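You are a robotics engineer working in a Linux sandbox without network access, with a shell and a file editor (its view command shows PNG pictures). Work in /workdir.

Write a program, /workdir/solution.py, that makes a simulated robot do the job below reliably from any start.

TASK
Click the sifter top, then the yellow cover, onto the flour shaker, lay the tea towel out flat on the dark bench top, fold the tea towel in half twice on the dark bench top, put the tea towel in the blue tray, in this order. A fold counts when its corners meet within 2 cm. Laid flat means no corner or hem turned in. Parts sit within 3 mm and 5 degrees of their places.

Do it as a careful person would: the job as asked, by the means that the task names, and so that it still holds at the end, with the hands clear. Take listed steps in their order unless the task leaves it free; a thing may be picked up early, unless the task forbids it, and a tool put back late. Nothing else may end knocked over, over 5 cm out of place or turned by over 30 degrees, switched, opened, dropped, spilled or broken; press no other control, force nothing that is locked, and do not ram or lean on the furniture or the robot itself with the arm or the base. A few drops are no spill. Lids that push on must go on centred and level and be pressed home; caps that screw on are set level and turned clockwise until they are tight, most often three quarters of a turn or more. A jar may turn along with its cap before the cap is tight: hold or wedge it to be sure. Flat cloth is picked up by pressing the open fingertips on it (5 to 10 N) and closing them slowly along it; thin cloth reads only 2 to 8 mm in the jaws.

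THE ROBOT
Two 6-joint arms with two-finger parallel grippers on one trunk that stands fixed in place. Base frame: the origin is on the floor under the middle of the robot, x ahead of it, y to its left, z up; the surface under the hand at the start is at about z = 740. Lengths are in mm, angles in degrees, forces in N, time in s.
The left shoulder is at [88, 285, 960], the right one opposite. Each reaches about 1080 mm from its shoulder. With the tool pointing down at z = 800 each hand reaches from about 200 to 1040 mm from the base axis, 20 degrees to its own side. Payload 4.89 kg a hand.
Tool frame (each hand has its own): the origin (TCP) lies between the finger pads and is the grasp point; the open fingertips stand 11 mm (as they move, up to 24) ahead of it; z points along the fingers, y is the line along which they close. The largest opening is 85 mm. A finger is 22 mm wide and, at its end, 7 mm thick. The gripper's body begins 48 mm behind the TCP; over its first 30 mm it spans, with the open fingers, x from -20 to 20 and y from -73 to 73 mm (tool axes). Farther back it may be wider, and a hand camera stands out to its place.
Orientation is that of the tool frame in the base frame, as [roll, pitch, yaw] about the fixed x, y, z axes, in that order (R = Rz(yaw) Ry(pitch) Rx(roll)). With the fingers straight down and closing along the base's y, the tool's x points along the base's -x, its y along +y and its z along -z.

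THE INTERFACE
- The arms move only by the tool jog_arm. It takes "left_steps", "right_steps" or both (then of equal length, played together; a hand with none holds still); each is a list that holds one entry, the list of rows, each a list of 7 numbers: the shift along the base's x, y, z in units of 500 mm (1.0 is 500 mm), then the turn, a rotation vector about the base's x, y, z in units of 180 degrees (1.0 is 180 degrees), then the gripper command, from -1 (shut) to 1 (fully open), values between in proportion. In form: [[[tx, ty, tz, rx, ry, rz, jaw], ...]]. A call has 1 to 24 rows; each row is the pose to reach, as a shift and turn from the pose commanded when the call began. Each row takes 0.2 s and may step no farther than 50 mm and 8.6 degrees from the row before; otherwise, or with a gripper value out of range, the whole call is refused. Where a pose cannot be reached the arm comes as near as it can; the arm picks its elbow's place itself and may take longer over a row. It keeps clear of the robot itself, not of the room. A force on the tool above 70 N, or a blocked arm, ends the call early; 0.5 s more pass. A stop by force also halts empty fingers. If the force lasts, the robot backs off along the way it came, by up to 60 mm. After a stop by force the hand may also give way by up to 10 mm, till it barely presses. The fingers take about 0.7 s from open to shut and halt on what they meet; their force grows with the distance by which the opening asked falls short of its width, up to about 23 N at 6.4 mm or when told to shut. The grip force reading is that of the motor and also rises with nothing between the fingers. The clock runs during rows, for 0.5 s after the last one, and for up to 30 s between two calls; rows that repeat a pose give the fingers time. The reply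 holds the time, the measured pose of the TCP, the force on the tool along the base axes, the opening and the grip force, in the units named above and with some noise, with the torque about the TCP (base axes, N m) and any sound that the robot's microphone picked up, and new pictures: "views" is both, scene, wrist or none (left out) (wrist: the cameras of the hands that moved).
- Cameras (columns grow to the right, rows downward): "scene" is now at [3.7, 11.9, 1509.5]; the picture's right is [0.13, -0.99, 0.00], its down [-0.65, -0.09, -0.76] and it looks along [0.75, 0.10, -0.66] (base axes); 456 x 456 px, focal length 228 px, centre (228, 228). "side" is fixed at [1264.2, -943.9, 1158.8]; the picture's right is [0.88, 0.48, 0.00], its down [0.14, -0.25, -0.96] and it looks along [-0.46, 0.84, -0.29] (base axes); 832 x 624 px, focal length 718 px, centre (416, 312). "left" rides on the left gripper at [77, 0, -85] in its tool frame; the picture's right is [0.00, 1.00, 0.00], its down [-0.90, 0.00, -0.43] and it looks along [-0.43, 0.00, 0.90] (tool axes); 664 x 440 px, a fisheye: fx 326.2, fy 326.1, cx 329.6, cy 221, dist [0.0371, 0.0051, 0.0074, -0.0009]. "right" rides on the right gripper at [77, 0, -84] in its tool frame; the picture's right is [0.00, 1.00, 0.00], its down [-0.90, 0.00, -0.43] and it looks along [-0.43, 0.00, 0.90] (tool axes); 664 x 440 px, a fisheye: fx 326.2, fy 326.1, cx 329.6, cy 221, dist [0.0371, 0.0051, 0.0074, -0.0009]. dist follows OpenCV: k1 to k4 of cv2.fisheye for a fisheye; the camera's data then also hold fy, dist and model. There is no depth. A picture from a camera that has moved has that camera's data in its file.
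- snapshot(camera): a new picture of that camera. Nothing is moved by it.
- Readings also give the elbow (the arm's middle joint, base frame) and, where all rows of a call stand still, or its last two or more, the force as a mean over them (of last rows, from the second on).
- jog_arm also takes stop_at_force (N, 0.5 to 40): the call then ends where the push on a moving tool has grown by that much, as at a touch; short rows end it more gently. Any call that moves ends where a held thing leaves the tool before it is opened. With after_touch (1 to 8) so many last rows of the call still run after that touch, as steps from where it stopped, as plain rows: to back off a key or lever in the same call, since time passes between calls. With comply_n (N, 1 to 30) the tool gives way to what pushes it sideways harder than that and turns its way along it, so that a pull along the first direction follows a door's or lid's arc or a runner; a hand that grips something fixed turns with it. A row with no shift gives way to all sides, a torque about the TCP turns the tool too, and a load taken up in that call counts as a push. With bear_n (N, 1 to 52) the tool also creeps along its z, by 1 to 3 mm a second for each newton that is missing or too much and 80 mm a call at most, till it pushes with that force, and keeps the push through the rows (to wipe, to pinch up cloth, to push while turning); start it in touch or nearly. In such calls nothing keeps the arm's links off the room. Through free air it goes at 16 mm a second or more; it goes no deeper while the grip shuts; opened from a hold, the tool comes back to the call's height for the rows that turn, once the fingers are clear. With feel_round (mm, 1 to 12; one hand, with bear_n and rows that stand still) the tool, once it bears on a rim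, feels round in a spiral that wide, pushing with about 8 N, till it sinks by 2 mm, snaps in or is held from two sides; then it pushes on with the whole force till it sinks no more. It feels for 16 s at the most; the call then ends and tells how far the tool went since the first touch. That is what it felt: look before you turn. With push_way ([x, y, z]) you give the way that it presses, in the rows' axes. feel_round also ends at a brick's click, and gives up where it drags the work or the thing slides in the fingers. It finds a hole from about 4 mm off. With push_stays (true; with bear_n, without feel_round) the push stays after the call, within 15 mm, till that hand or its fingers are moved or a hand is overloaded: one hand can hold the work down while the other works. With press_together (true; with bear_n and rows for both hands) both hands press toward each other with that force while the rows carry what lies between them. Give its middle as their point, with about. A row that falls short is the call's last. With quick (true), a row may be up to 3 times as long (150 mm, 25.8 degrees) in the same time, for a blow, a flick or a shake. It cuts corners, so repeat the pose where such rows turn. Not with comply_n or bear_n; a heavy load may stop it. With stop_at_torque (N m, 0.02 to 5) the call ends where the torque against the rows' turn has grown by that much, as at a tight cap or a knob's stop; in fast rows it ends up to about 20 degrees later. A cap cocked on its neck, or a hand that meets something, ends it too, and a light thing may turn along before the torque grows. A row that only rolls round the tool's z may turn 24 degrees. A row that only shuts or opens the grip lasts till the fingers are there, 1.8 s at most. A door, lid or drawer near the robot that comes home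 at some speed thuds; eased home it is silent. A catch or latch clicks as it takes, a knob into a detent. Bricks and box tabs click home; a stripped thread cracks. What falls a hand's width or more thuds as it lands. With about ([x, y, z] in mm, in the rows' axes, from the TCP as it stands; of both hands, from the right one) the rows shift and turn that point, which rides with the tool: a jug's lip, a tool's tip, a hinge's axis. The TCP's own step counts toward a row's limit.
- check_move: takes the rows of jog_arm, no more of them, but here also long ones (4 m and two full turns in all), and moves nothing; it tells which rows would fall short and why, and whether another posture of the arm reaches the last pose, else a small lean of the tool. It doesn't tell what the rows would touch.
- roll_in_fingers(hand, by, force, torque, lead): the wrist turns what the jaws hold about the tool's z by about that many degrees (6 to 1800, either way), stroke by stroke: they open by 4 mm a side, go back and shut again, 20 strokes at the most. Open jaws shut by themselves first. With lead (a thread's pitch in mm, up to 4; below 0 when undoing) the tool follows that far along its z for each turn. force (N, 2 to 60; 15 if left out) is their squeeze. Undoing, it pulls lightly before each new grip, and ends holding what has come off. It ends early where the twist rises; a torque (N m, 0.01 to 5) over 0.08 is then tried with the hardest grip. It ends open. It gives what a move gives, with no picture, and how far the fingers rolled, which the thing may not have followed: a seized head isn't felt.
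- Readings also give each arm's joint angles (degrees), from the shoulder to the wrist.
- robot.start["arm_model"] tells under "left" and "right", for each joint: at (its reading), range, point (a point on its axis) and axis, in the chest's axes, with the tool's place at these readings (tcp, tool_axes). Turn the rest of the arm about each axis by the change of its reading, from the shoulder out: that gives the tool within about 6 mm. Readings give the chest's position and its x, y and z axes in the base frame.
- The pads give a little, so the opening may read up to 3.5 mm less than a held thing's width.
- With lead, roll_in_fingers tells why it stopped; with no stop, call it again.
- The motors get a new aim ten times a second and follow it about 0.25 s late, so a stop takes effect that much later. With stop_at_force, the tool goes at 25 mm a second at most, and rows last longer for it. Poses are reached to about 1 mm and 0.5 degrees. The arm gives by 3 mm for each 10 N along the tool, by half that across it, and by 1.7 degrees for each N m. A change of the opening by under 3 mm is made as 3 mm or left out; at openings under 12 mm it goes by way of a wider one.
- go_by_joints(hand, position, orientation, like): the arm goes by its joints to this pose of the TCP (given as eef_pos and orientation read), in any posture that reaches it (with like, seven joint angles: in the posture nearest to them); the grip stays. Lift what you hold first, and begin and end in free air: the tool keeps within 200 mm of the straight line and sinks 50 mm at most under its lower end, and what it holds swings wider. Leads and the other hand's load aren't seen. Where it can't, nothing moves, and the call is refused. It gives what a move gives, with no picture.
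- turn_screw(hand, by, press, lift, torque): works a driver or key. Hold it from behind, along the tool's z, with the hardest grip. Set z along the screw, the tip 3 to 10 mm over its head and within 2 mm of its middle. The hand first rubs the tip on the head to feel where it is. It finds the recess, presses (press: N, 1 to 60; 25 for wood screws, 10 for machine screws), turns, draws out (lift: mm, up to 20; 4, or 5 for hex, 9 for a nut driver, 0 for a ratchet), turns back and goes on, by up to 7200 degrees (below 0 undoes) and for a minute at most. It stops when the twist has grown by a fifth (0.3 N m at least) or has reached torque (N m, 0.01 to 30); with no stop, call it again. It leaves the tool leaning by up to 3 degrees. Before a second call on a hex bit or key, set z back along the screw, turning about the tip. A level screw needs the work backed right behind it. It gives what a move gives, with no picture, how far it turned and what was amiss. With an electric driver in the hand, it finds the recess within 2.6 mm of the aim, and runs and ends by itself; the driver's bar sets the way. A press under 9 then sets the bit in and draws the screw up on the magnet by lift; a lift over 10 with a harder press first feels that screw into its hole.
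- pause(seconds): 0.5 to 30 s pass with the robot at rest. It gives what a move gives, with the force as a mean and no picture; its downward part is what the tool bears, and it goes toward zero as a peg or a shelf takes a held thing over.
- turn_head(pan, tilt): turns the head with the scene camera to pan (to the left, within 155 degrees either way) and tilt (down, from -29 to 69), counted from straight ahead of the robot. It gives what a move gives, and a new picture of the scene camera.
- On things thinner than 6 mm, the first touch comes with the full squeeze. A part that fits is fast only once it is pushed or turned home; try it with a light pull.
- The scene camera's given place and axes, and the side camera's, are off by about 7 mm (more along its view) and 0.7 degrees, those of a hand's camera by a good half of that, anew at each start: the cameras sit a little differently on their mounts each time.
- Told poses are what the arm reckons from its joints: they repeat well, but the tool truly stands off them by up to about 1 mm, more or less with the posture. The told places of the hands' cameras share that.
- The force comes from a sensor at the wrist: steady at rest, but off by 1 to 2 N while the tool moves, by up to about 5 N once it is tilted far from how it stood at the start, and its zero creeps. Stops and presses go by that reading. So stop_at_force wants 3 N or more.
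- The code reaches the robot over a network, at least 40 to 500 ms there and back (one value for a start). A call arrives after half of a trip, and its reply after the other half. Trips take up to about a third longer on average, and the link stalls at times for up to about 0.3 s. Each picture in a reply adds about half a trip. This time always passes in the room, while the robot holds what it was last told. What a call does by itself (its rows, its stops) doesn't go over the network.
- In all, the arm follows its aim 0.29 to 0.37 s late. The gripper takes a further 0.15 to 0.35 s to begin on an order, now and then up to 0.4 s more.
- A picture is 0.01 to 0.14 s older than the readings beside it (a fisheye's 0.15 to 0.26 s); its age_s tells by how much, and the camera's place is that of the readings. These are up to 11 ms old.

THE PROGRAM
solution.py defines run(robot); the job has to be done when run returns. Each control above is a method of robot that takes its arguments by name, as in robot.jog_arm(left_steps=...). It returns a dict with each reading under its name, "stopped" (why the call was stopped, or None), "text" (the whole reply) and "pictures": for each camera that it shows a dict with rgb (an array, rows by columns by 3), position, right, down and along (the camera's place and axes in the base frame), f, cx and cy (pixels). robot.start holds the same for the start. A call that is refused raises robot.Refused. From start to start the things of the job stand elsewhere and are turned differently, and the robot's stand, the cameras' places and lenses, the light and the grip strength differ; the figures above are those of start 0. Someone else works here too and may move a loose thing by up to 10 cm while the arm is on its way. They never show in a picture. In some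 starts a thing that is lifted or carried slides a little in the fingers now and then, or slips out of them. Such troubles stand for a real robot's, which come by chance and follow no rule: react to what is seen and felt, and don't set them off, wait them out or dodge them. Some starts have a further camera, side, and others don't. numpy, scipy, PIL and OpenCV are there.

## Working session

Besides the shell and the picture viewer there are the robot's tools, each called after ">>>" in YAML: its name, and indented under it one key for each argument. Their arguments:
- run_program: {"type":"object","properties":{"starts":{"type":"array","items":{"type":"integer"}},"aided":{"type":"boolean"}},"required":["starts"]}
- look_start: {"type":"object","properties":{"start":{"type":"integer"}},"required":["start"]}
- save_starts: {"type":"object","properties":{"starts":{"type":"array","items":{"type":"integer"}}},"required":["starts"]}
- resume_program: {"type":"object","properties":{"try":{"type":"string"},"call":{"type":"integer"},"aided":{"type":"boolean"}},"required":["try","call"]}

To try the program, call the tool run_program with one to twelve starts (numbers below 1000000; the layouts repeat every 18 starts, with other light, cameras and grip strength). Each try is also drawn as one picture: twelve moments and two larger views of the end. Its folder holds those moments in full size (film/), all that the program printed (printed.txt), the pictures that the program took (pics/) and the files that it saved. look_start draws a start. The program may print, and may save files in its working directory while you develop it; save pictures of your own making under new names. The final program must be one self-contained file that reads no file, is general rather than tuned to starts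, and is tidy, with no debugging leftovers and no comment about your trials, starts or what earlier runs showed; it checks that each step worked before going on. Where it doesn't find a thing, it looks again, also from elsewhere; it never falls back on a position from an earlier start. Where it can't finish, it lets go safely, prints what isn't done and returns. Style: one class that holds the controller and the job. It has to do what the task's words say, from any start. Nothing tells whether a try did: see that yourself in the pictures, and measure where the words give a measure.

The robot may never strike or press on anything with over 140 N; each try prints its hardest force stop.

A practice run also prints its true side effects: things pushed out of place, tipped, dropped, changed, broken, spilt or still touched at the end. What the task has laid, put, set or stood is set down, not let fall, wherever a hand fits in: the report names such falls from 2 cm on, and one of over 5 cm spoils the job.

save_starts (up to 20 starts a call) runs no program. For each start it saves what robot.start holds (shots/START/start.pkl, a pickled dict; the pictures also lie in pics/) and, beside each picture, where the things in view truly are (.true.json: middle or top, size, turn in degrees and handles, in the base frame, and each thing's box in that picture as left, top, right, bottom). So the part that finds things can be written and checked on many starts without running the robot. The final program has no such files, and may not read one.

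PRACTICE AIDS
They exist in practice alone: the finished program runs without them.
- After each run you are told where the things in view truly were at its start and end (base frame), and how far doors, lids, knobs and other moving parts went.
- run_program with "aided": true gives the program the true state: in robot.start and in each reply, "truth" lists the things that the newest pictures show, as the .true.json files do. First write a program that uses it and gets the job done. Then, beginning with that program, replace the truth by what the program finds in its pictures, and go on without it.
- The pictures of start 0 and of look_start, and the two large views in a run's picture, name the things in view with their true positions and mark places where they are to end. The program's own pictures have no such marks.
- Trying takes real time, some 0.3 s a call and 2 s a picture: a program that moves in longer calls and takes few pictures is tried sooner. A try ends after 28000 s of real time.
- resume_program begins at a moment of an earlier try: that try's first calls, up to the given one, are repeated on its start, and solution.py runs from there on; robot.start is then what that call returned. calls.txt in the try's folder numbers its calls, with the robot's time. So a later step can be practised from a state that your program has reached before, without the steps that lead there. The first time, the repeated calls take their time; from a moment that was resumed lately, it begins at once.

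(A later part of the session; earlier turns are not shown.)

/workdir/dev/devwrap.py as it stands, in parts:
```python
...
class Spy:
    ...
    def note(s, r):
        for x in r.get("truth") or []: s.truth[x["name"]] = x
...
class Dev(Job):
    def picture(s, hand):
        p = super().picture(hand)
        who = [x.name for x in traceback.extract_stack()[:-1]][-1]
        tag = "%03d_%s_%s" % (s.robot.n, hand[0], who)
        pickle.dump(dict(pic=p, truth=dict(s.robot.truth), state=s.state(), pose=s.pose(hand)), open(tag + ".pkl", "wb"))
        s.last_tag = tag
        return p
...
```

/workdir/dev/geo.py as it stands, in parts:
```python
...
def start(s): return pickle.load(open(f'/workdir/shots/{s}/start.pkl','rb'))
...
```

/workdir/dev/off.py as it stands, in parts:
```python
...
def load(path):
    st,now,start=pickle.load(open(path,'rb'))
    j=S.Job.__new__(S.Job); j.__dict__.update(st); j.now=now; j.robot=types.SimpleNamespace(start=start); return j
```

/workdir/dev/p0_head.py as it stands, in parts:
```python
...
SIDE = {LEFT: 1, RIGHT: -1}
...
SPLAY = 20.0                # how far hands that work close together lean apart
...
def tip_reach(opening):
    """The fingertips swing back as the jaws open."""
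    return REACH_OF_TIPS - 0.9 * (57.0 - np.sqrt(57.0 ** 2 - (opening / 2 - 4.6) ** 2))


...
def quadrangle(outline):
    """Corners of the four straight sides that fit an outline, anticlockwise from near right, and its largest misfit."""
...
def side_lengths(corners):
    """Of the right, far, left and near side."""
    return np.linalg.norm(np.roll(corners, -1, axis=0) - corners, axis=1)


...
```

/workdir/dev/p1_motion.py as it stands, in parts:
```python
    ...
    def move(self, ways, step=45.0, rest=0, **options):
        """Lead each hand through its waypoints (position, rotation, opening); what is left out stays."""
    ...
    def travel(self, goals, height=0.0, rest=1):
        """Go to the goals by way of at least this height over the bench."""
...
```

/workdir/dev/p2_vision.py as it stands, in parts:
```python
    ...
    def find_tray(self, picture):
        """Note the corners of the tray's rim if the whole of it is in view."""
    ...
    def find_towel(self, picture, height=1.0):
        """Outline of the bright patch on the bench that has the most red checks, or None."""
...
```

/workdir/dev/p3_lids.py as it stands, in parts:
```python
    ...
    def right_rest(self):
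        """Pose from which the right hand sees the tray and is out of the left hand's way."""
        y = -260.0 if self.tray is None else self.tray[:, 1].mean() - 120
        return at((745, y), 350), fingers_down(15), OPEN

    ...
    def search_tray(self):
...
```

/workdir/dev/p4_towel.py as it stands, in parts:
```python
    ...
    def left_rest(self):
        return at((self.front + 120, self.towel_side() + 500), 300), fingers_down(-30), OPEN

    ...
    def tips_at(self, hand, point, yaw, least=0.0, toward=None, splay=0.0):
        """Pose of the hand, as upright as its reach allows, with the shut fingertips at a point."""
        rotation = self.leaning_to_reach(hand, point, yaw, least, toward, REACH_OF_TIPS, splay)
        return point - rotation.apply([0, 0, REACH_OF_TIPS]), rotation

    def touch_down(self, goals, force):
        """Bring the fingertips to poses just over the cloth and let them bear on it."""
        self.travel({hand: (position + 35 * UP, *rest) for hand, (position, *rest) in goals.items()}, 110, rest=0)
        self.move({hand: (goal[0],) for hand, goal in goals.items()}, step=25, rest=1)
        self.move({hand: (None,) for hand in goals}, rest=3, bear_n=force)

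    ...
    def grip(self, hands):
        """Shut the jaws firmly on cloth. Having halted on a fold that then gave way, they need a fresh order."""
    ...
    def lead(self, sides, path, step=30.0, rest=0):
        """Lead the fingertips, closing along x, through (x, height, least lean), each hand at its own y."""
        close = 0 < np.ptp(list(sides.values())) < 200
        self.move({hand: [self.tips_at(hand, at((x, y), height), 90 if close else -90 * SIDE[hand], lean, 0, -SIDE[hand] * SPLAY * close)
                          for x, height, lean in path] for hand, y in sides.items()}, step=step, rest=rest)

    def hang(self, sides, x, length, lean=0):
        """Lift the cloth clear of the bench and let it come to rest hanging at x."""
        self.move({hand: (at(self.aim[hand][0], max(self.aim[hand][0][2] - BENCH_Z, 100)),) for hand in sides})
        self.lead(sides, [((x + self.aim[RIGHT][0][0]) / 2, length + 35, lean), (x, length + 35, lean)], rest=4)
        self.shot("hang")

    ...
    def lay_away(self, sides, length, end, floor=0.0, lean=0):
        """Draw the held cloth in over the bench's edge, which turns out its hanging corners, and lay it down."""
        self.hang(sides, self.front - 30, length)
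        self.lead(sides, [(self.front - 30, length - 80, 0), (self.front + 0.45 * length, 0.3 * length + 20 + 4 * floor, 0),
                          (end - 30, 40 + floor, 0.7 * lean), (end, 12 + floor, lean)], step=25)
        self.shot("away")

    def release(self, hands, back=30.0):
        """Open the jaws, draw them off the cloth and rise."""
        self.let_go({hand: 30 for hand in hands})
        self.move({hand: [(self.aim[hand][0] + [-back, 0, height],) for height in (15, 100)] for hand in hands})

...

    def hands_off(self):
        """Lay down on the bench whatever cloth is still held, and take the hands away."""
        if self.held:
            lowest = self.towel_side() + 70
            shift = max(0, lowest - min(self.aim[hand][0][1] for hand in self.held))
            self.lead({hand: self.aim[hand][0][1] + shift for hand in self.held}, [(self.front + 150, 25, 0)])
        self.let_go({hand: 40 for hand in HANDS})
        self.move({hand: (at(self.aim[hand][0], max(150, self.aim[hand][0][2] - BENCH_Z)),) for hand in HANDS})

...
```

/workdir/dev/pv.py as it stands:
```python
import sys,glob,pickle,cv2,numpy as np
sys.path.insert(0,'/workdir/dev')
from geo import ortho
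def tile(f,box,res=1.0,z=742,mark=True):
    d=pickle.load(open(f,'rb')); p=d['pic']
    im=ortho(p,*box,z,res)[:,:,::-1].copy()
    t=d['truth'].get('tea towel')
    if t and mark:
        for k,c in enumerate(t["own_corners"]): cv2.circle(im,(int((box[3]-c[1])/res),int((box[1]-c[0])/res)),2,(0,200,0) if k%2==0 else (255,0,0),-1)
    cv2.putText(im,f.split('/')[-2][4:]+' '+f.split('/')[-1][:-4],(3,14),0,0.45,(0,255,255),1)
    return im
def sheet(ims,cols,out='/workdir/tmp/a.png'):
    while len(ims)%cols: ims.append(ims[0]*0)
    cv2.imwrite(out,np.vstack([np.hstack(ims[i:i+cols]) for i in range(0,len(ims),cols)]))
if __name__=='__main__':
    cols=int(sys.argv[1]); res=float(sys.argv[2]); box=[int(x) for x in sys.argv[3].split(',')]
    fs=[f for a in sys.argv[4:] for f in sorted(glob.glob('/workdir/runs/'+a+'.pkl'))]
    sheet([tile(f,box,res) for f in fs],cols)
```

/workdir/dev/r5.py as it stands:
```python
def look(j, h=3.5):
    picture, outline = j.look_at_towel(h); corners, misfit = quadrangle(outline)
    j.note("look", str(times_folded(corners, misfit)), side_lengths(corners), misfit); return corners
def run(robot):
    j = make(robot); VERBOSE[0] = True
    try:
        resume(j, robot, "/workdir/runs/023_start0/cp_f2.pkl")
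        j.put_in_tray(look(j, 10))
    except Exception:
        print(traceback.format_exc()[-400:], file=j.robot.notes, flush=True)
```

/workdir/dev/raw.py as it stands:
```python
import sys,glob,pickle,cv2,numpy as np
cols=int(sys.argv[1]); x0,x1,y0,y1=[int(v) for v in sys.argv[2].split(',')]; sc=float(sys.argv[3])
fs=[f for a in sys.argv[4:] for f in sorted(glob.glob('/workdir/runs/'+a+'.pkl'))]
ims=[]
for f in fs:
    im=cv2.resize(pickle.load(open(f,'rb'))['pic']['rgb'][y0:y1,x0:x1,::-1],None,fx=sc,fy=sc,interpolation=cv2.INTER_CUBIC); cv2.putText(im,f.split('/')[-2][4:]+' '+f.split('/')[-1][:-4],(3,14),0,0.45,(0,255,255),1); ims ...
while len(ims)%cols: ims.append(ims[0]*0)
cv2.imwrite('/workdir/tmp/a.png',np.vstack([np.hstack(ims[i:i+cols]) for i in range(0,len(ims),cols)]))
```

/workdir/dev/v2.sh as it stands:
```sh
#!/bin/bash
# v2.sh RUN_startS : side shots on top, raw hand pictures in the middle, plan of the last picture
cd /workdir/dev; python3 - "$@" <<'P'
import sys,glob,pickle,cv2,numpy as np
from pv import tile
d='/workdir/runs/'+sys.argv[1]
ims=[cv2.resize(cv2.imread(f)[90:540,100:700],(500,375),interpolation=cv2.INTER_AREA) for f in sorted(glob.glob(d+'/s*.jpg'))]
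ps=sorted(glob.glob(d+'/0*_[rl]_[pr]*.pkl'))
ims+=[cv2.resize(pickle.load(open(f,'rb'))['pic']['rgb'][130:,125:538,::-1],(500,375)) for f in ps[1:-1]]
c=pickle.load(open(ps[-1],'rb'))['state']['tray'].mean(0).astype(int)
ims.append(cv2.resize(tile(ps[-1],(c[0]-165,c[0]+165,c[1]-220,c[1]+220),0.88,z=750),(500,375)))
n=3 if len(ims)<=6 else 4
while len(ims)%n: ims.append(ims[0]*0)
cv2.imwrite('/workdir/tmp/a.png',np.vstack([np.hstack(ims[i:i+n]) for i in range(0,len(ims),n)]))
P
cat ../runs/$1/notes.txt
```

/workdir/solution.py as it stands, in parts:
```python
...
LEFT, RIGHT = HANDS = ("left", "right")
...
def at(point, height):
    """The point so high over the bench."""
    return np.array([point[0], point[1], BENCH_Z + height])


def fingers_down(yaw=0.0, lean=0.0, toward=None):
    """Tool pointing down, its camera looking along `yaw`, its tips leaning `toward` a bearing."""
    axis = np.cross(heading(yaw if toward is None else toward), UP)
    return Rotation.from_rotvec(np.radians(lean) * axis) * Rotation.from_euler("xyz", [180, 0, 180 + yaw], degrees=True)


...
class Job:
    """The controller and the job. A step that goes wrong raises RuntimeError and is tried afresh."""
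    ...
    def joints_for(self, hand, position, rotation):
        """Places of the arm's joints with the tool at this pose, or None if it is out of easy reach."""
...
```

View /workdir/tmp/a.png

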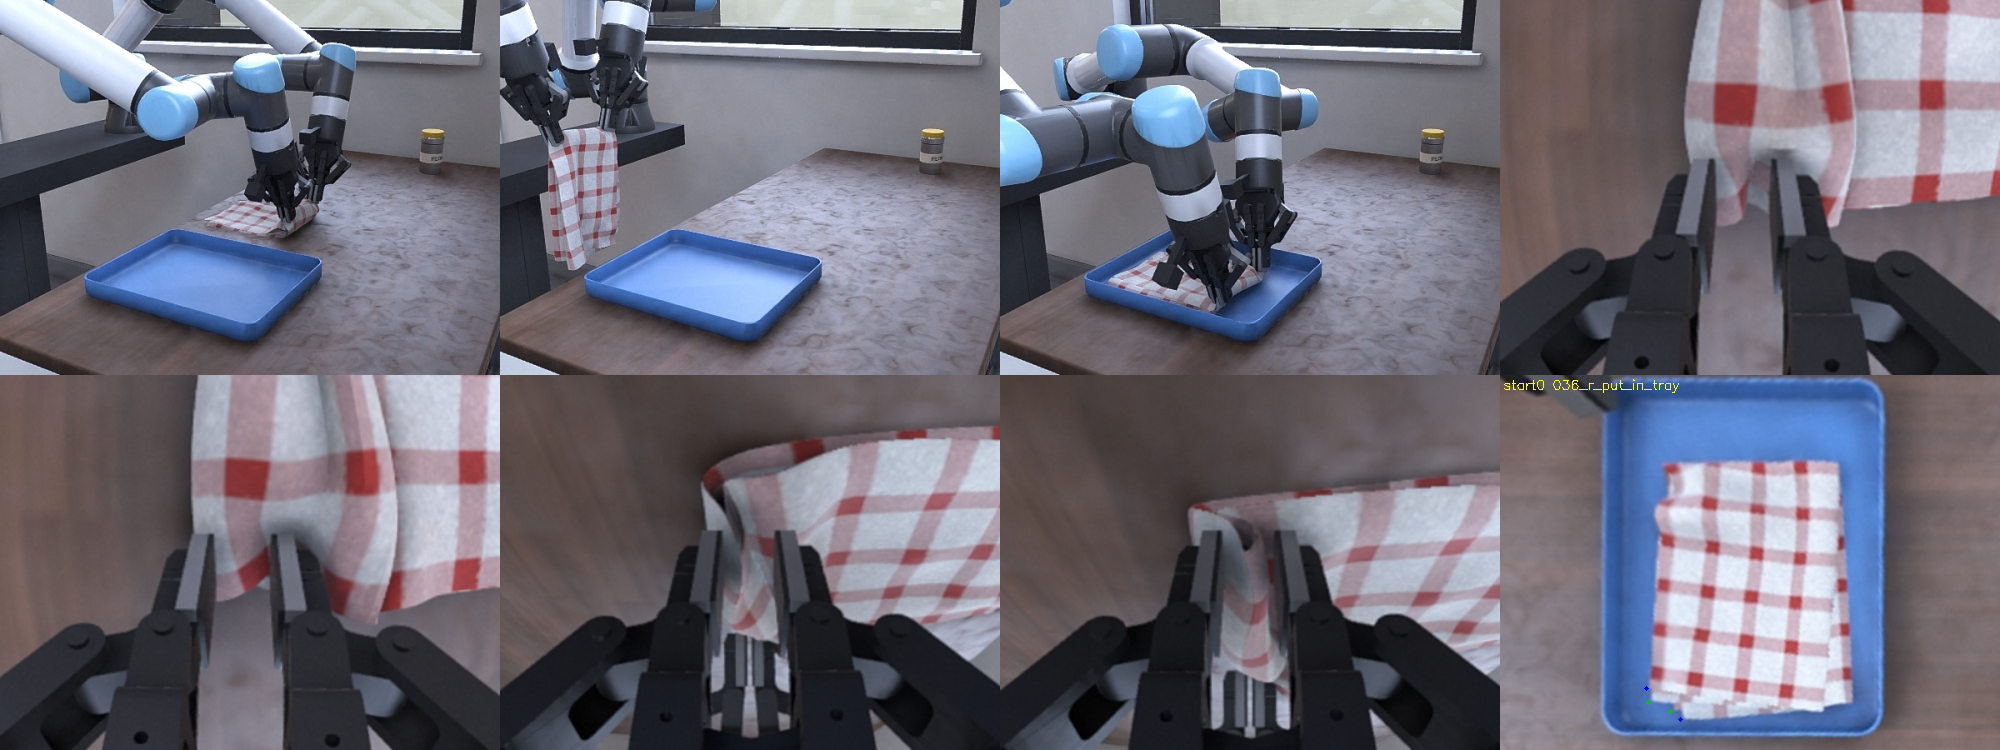

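```bash
cd /workdir/dev; cat > reach1.py <<'E'
import sys,pickle,numpy as np
sys.path.insert(0,'/workdir')
import solution as S
from solution import *
class R: pass
r=R(); r.start=pickle.load(open('/workdir/shots/0/start.pkl','rb'))
j=Job(r); j.left_end=700; j.front=575
print(j.model['left']['range'], j.model['left']['at'])
for hand,ys in ((RIGHT,(-60,0,60,120,200,280)),(LEFT,(-40,20,80,140,200,280,400,500,600))):
  for head in (-45,-20,0,20,45):
    out=[]
    for y in ys:
        res=[]
        for cam in (90,-90):
            ok=[lean for lean in range(40,121,10) if j.joints_for(hand, at((570,y),0)-fingers_down(head+cam,lean,head).apply([0,0,24]), fingers_down(head+cam,lean,head)) is not None]
            res.append(''.join(str(l//10%10) if l in ok else '.' for l in range(40,121,10)))
        out.append(f'{y}:'+'/'.join(res))
    print(hand,head,' '.join(out))
E
python3 reach1.py
```

```text
[[-170.0, 170.0], [-95.0, 112.0], [0.0, 0.0], [2.0, 164.0], [-66.0, 273.0], [-170.0, 170.0], [-175.0, 175.0]] [-11.75, -1.25, 0.0, 102.86, 101.73, 90.0, -12.1]
right -45 -60:4567...../......... 0:4567...../......... 60:4567...../......... 120:4567...../......... 200:4567...../......... 280:45......./.........
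right -20 -60:456789.../456789... 0:456789.../456789... 60:45678.0../45678.0.. 120:4567...../4567..... 200:4567...../4567..... 280:4567...../4567.....
right 0 -60:45678..../45678.... 0:456789.../456789... 60:456789.../456789... 120:4567890../4567890.. 200:4567890../4567890.. 280:456789.../456789...
right 20 -60:4567...../4567..... 0:45678..../45678.... 60:45678..../45678.... 120:456789.../456789... 200:45678901./45678901. 280:4567890../4567890..
right 45 -60:4567...../4567..... 0:4567...../4567..... 60:45678..../45678.... 120:456789.../456789... 200:4567890../4567890.. 280:45678901./45678901.
left -45 -40:45678..../45678.... 20:4567...../4567..... 80:4567...../4567..... 140:4567...../4567..... 200:4567...../4567..... 280:45678..12/45678.... 400:4567890../4.....0.. 500:456789012/......012 600:456789012/.....9012
left -20 -40:45678..../45678.... 20:4567...../4567..... 80:4567...../4567..... 140:456....../456...... 200:456....../456...... 280:456....../456...... 400:456....../456...... 500:45678..12/45678.... 600:45678.012/45678....
left 0 -40:456789.../456789... 20:45678..../45678.... 80:45678..../45678.... 140:4567...../4567..... 200:456....../456...... 280:456....../456...... 400:45......./45....... 500:456....../456...... 600:4567...../4567.....
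left 20 -40:456789.../4567890.. 20:456789.../456789... 80:456789.../456789... 140:45678..../45678.... 200:45678..../45678.... 280:4567...../4567..... 400:456....../456...... 500:45......./45....... 600:456....../456......
left 45 -40:........./4567..... 20:........./4567..... 80:........./4567..... 140:4567...../4567..... 200:4567...../4567..... 280:45678..../45678.... 400:45678..../45678.... 500:4567...../4567..... 600:456....../456......
```

View /workdir/runs/032_start0/s014_raised.jpg

```text
The path /workdir/runs/032_start0/s014_raised.jpg does not exist. Please provide a valid path.
```

```bash
cd /workdir/dev; ls ../runs/020_start0 | tr '\n' ' '; cat ../runs/020_start0/notes.txt; grep -n "def put_in_tray" -B12 -A16 ../runs/020_start0/solution.py | cut -c1-170; python3 raw.py 3 132,532,100,400 1.5 '020_start0/0*_r_put*'
```

```text
003_l_look_at_towel.pkl 005_r_put_in_tray.pkl 013_r_put_in_tray.pkl 023_r_put_in_tray.pkl calls.txt film film.png log.txt notes.txt pics printed.txt s012_open.jpg s017_carry.jpg s019_down.jpg solution.py look #3 t325 2 [219,156,220,158] 5 | open 0.26 top 16 gaps [5, 7, 7, 7, 9, 11]
pinch #14 t342 [140,23] 
tray #23 t362 [245,159,195,131] 15 | open 0.23 top 42 gaps [17, 25, 37, 126, 138, 139]
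891-        goals = {}
892-        for hand, side in SIDE.items():
893-            rotation = fingers_down(yaw, -side * SPLAY)
894-            goals[hand] = (at(middle, 12) + side * span / 2 * heading(yaw) - rotation.apply([0, 0, tip_reach(48)]), rotation, 48)
895-        self.pinch(goals)
896-        span = np.linalg.norm((self.tips(LEFT) - self.tips(RIGHT))[:2])
897-        stages = [(110, yaw)] + [(235, turn) for turn in np.linspace(yaw, 90, 9)]
898-        self.move({hand: [self.tips_at(hand, at(middle, height) + side * span / 2 * heading(turn), turn, splay=-side * SPLAY)
899-                          for height, turn in stages] for hand, side in SIDE.items()}, step=25)
900-        self.lay_away({hand: self.towel_side() + 120 + side * span / 2 for hand, side in SIDE.items()}, 205, self.front + 240)
901-        self.release(HANDS, -25)
902-
903:    def put_in_tray(self, corners):
904-        """Slide the open end of the folded towel out over the bench's edge, take all its layers and lay it in the tray."""
905-        self.move({LEFT: self.left_rest()})
906-        if not self.find_tray(self.picture(RIGHT)):
907-            self.search_tray()
908-        x, y = corners[[0, 3]].mean(0)
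909-        self.touch_down({RIGHT: (*self.tips_at(RIGHT, at((x + 55, y), 14), 90), 0)}, 6)
910-        self.move({RIGHT: (self.aim[RIGHT][0] + [self.front - 30 - x, 0, 0],)}, step=10)
911-        self.move({RIGHT: (self.aim[RIGHT][0] + 70 * UP,)})
912-        position, rotation = self.tips_at(RIGHT, at((self.front - 2, y), 6), 90, 60, 0)
913-        self.move({RIGHT: [(position - rotation.apply([0, 0, 70]) + 25 * UP, rotation, 75),
914-                           (position - rotation.apply([0, 0, 55]),), (position,)]}, step=25, rest=1)
915-        self.shot("open")
916-        self.picture(RIGHT)
917-        self.set_jaws({RIGHT: [0]})
918-        self.note("pinch", (self.opening(RIGHT) * 10, self.now["right_grasp_force"]))
919-        self.held[RIGHT] = 0.6
```

View /workdir/tmp/a.png

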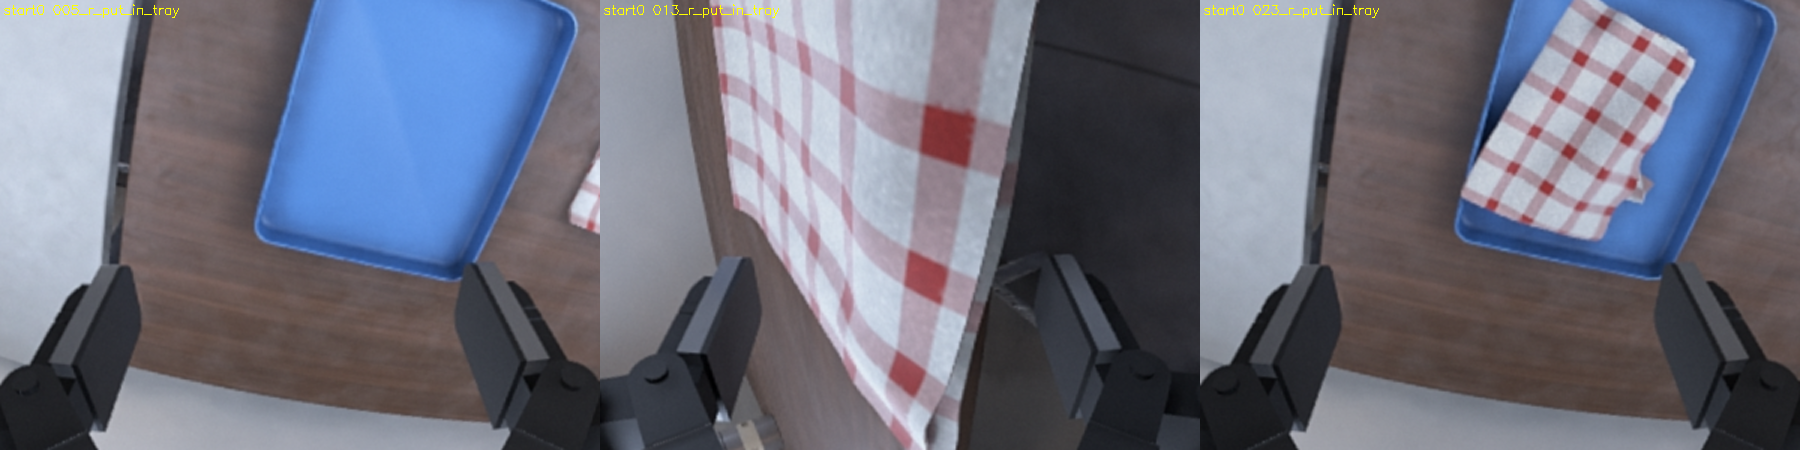

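```bash
cd /workdir/dev; python3 - <<'P'
s=open('p4_towel.py').read()
a=s.index('    def put_in_tray(self'); b=s.index('    def hands_off(self')
new='''    def take_open_end(self, corners):
        """Slide the folded towel's open end out over the bench's edge and take all its layers by their faces."""
        x, y = corners[[0, 3]].mean(0)
        self.touch_down({RIGHT: (at((x + 85, y), 14 + tip_reach(70)), fingers_down(), 70)}, 4)
        self.move({RIGHT: [(self.aim[RIGHT][0] + [self.front - 40 - x, 0, lift],) for lift in (0, 0, 70)]}, step=8)
        sides = {RIGHT: corners[0, 1] + 15, LEFT: corners[3, 1] - 17}
        ways = {}
        for hand, y in sides.items():
            rotation = fingers_down(-90 * SIDE[hand], 62, 0) * Rotation.from_euler("y", -12, degrees=True)
            lower_tip = rotation.apply([0, 34 * SIDE[hand], tip_reach(68)])
            ways[hand] = [(at((self.front + dx, y), height) - lower_tip, rotation, 68)
                          for dx, height in ((-50, 10), (-35, -30), (-7, -33), (-7, -23), (-16, -3), (-8, 2))]
        self.travel({hand: way[0] for hand, way in ways.items()}, 110, rest=0)
        self.move({hand: way[1:3] for hand, way in ways.items()}, step=15, rest=1)
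        self.picture(LEFT)
        self.move({hand: way[3:] for hand, way in ways.items()}, step=8, rest=1)
        self.picture(LEFT); self.picture(RIGHT)
        self.grip(HANDS)
        self.picture(LEFT)
        return sides

    def put_in_tray(self, corners):
        """Carry the folded towel by its open end and draw it in over the tray's rim."""
        if not self.find_tray(self.picture(RIGHT)):
            self.search_tray()
        sides = self.take_open_end(corners)
        self.lead(sides, [(self.front + 25, 75, 55), (self.front + 80, 160, 28), (self.front + 120, 245, 0)], step=22)
        x, y = self.tray.mean(0)
        sides = {hand: y + side * np.ptp(list(sides.values())) / 2 for hand, side in SIDE.items()}
        self.lead(sides, [(self.front + 50, 250, 0)], step=25)
        self.lay_away(sides, 195, x + 80, floor=5.0, lean=6)
        self.release(HANDS, -25)
        self.move({LEFT: self.left_rest(), RIGHT: self.right_rest()}, rest=1)
        corners, misfit = quadrangle(self.find_towel(self.picture(RIGHT), 10.0))
        self.note("tray", corners, side_lengths(corners), misfit)

'''
s=s[:a]+new+s[b:]
old=s[s.index('        close = 0 < np.ptp'):s.index('    def hang(self')]
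s=s.replace(old,'''        yaws = {hand: 90 if self.aim[hand][1].apply([1, 0, 0])[1] < 0 else -90 for hand in sides}
        splay = 0 if not 0 < np.ptp(list(sides.values())) < 200 else SPLAY if yaws[LEFT] > 0 else 12
        self.move({hand: [self.tips_at(hand, at((x, y), height), yaws[hand], lean, 0, -SIDE[hand] * splay * np.sign(yaws[hand]))
                          for x, height, lean in path] for hand, y in sides.items()}, step=step, rest=rest)

''')
open('p4_towel.py','w').write(s)
P
./mk.sh p0_head.py p1_motion.py p2_vision.py p3_lids.py p4_towel.py devwrap.py r5.py
python3 - <<'P'
import sys; sys.path.insert(0,'/workdir')
from solution import *
import pickle
class R: pass
r=R(); r.start=pickle.load(open('/workdir/shots/0/start.pkl','rb'))
j=Job(r); j.left_end=700; j.front=575
for hand in HANDS:
    for name,rot in (('grip',fingers_down(-90*SIDE[hand],62,0)*Rotation.from_euler("y",-12,degrees=True)),('lead',j.tips_at(hand,at((600,0),75),-90*SIDE[hand],55,0,-SIDE[hand]*12*np.sign(-90*SIDE[hand]))[1]),('f2',fingers_down(90)*Rotation.from_euler("y",SIDE[hand]*20,degrees=True))):
        print(hand,name,'x',rot.apply([1,0,0]).round(2),'y',rot.apply([0,1,0]).round(2),'z',rot.apply([0,0,1]).round(2))
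P
```

```text
ok
left grip x [ 0.2  1.  -0.1] y [ 0.5 -0.   0.9] z [ 0.9 -0.2 -0.5]
left lead x [ 0.2  1.  -0.1] y [0.6 0.  0.8] z [ 0.8 -0.2 -0.6]
left f2 x [-0.  -0.9  0.3] y [-1.  0.  0.] z [-0.  -0.3 -0.9]
right grip x [ 0.2 -1.  -0.1] y [-0.5  0.  -0.9] z [ 0.9  0.2 -0.5]
right lead x [ 0.2 -1.  -0.1] y [-0.6  0.  -0.8] z [ 0.8  0.2 -0.6]
right f2 x [-0.  -0.9 -0.3] y [-1.  0.  0.] z [-0.   0.3 -0.9]
```

```bash
cd /workdir/dev; sed -i 's/rotation.apply(\[0, 34 \* SIDE\[hand\], tip_reach(68)\])/rotation.apply([0, -34 * SIDE[hand], tip_reach(68)])/' p4_towel.py; ./mk.sh p0_head.py p1_motion.py p2_vision.py p3_lids.py p4_towel.py devwrap.py r5.py
```

```text
ok
```

>>> resume_program:
  try: "023_start0"
  call: 165
  aided: true

```text
start 0: the program ran to its end; ended at 371 s after 27 calls; force stops 0; side effects: none; picture: runs/033_start0/film.png
truly, at the start (base frame, mm): flour shaker middle [653.0, 537.0, 784.0], turned -114.0 degrees; sifter top middle [682.0, 343.0, 751.0], turned 150.0 degrees; shaker cover middle [765.0, 599.0, 747.0], turned 11.0 degrees; tea towel middle [860.0, 106.0, 760.0], its own corners [[804.0, 229.0, 741.0], [800.0, 120.0, 741.0], [970.0, 1.0, 741.0], [823.0, 46.0, 773.0]], 20% lying open; dark bench top top [885.0, 100.0, 740.0], turned -90.0 degrees; linen tray top [780.0, -245.0, 744.0], turned -90.0 degrees; blue tray middle [780.0, -245.0, 755.0], turned -90.0 degrees
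truly, at the end (base frame, mm): flour shaker middle [926.0, 571.0, 784.0], turned -115.0 degrees; sifter top middle [926.0, 571.0, 831.0], turned 147.0 degrees; shaker cover middle [926.0, 571.0, 841.0], turned 12.0 degrees; tea towel middle [703.0, -176.0, 759.0], its own corners [[588.0, 8.0, 741.0], [581.0, -13.0, 741.0], [724.0, -357.0, 778.0], [880.0, -174.0, 748.0]], 41% lying open; dark bench top top [885.0, 100.0, 740.0], turned -90.0 degrees; linen tray top [780.0, -245.0, 744.0], turned -90.0 degrees; blue tray middle [780.0, -245.0, 755.0], turned -90.0 degrees
```

```bash
cd /workdir/dev; sed -i 's#\[pr\]\*.pkl#[prt]*.pkl#' v2.sh; ./v2.sh 033_start0; sed -n 7,16p ../runs/033_start0/log.txt | grep -v snap | cut -c1-260
```

```text
look #3 t328 2 [218,153,219,160] 4 | open 0.26 top 17 gaps [7, 7, 8, 11, 11, 13]
pinch #15 t349 [16,22] [16,23] 
   hang [[610, 31, 741], [603, 13, 741], [537, -391, 828], [547, -179, 983]]
   away [[588, 7, 741], [581, -13, 741], [724, -356, 778], [857, -179, 770]]
tray #27 t371 [659,412,277,841] 297 | open 0.41 top 58 gaps [22, 242, 339, 344, 374, 391]
7 t=333.9 put_in_tray>take_open_end>touch_down {'bear_n': 4} | r [709.4, 57.1, 762.8] F[0.3, -0.2, -0.4] w70.4 g0.1 
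8 t=338.8 put_in_tray>take_open_end {} | r [622.9, 56.5, 833.3] F[0.1, 0.1, -1.0] w70.4 g0.0 
9 t=342.9 put_in_tray>take_open_end>travel {} | l [528.7, 123.8, 788.4] F[-0.1, -1.0, 4.8] w68.1 g0.0 | r [529.0, -11.3, 788.2] F[2.1, -0.2, -1.1] w67.2 g0.1 
10 t=344.8 put_in_tray>take_open_end {} | l [571.9, 123.1, 744.8] F[-0.4, -1.4, 4.7] w68.1 g0.0 | r [572.0, -10.9, 745.2] F[1.5, 0.0, -1.4] w67.2 g0.1 
12 t=347.2 put_in_tray>take_open_end {} | l [571.1, 123.5, 780.2] F[-0.5, -1.1, 4.4] w68.3 g0.1 | r [571.2, -11.2, 779.4] F[1.5, -0.3, -1.1] w67.2 g0.0 
15 t=349.4 take_open_end>grip>set_jaws {} | l [570.8, 123.5, 780.3] F[0.1, -1.6, 4.1] w1.6 g22.5 | r [571.2, -11.7, 779.1] F[1.7, -0.4, -0.9] w1.6 g22.6 
```

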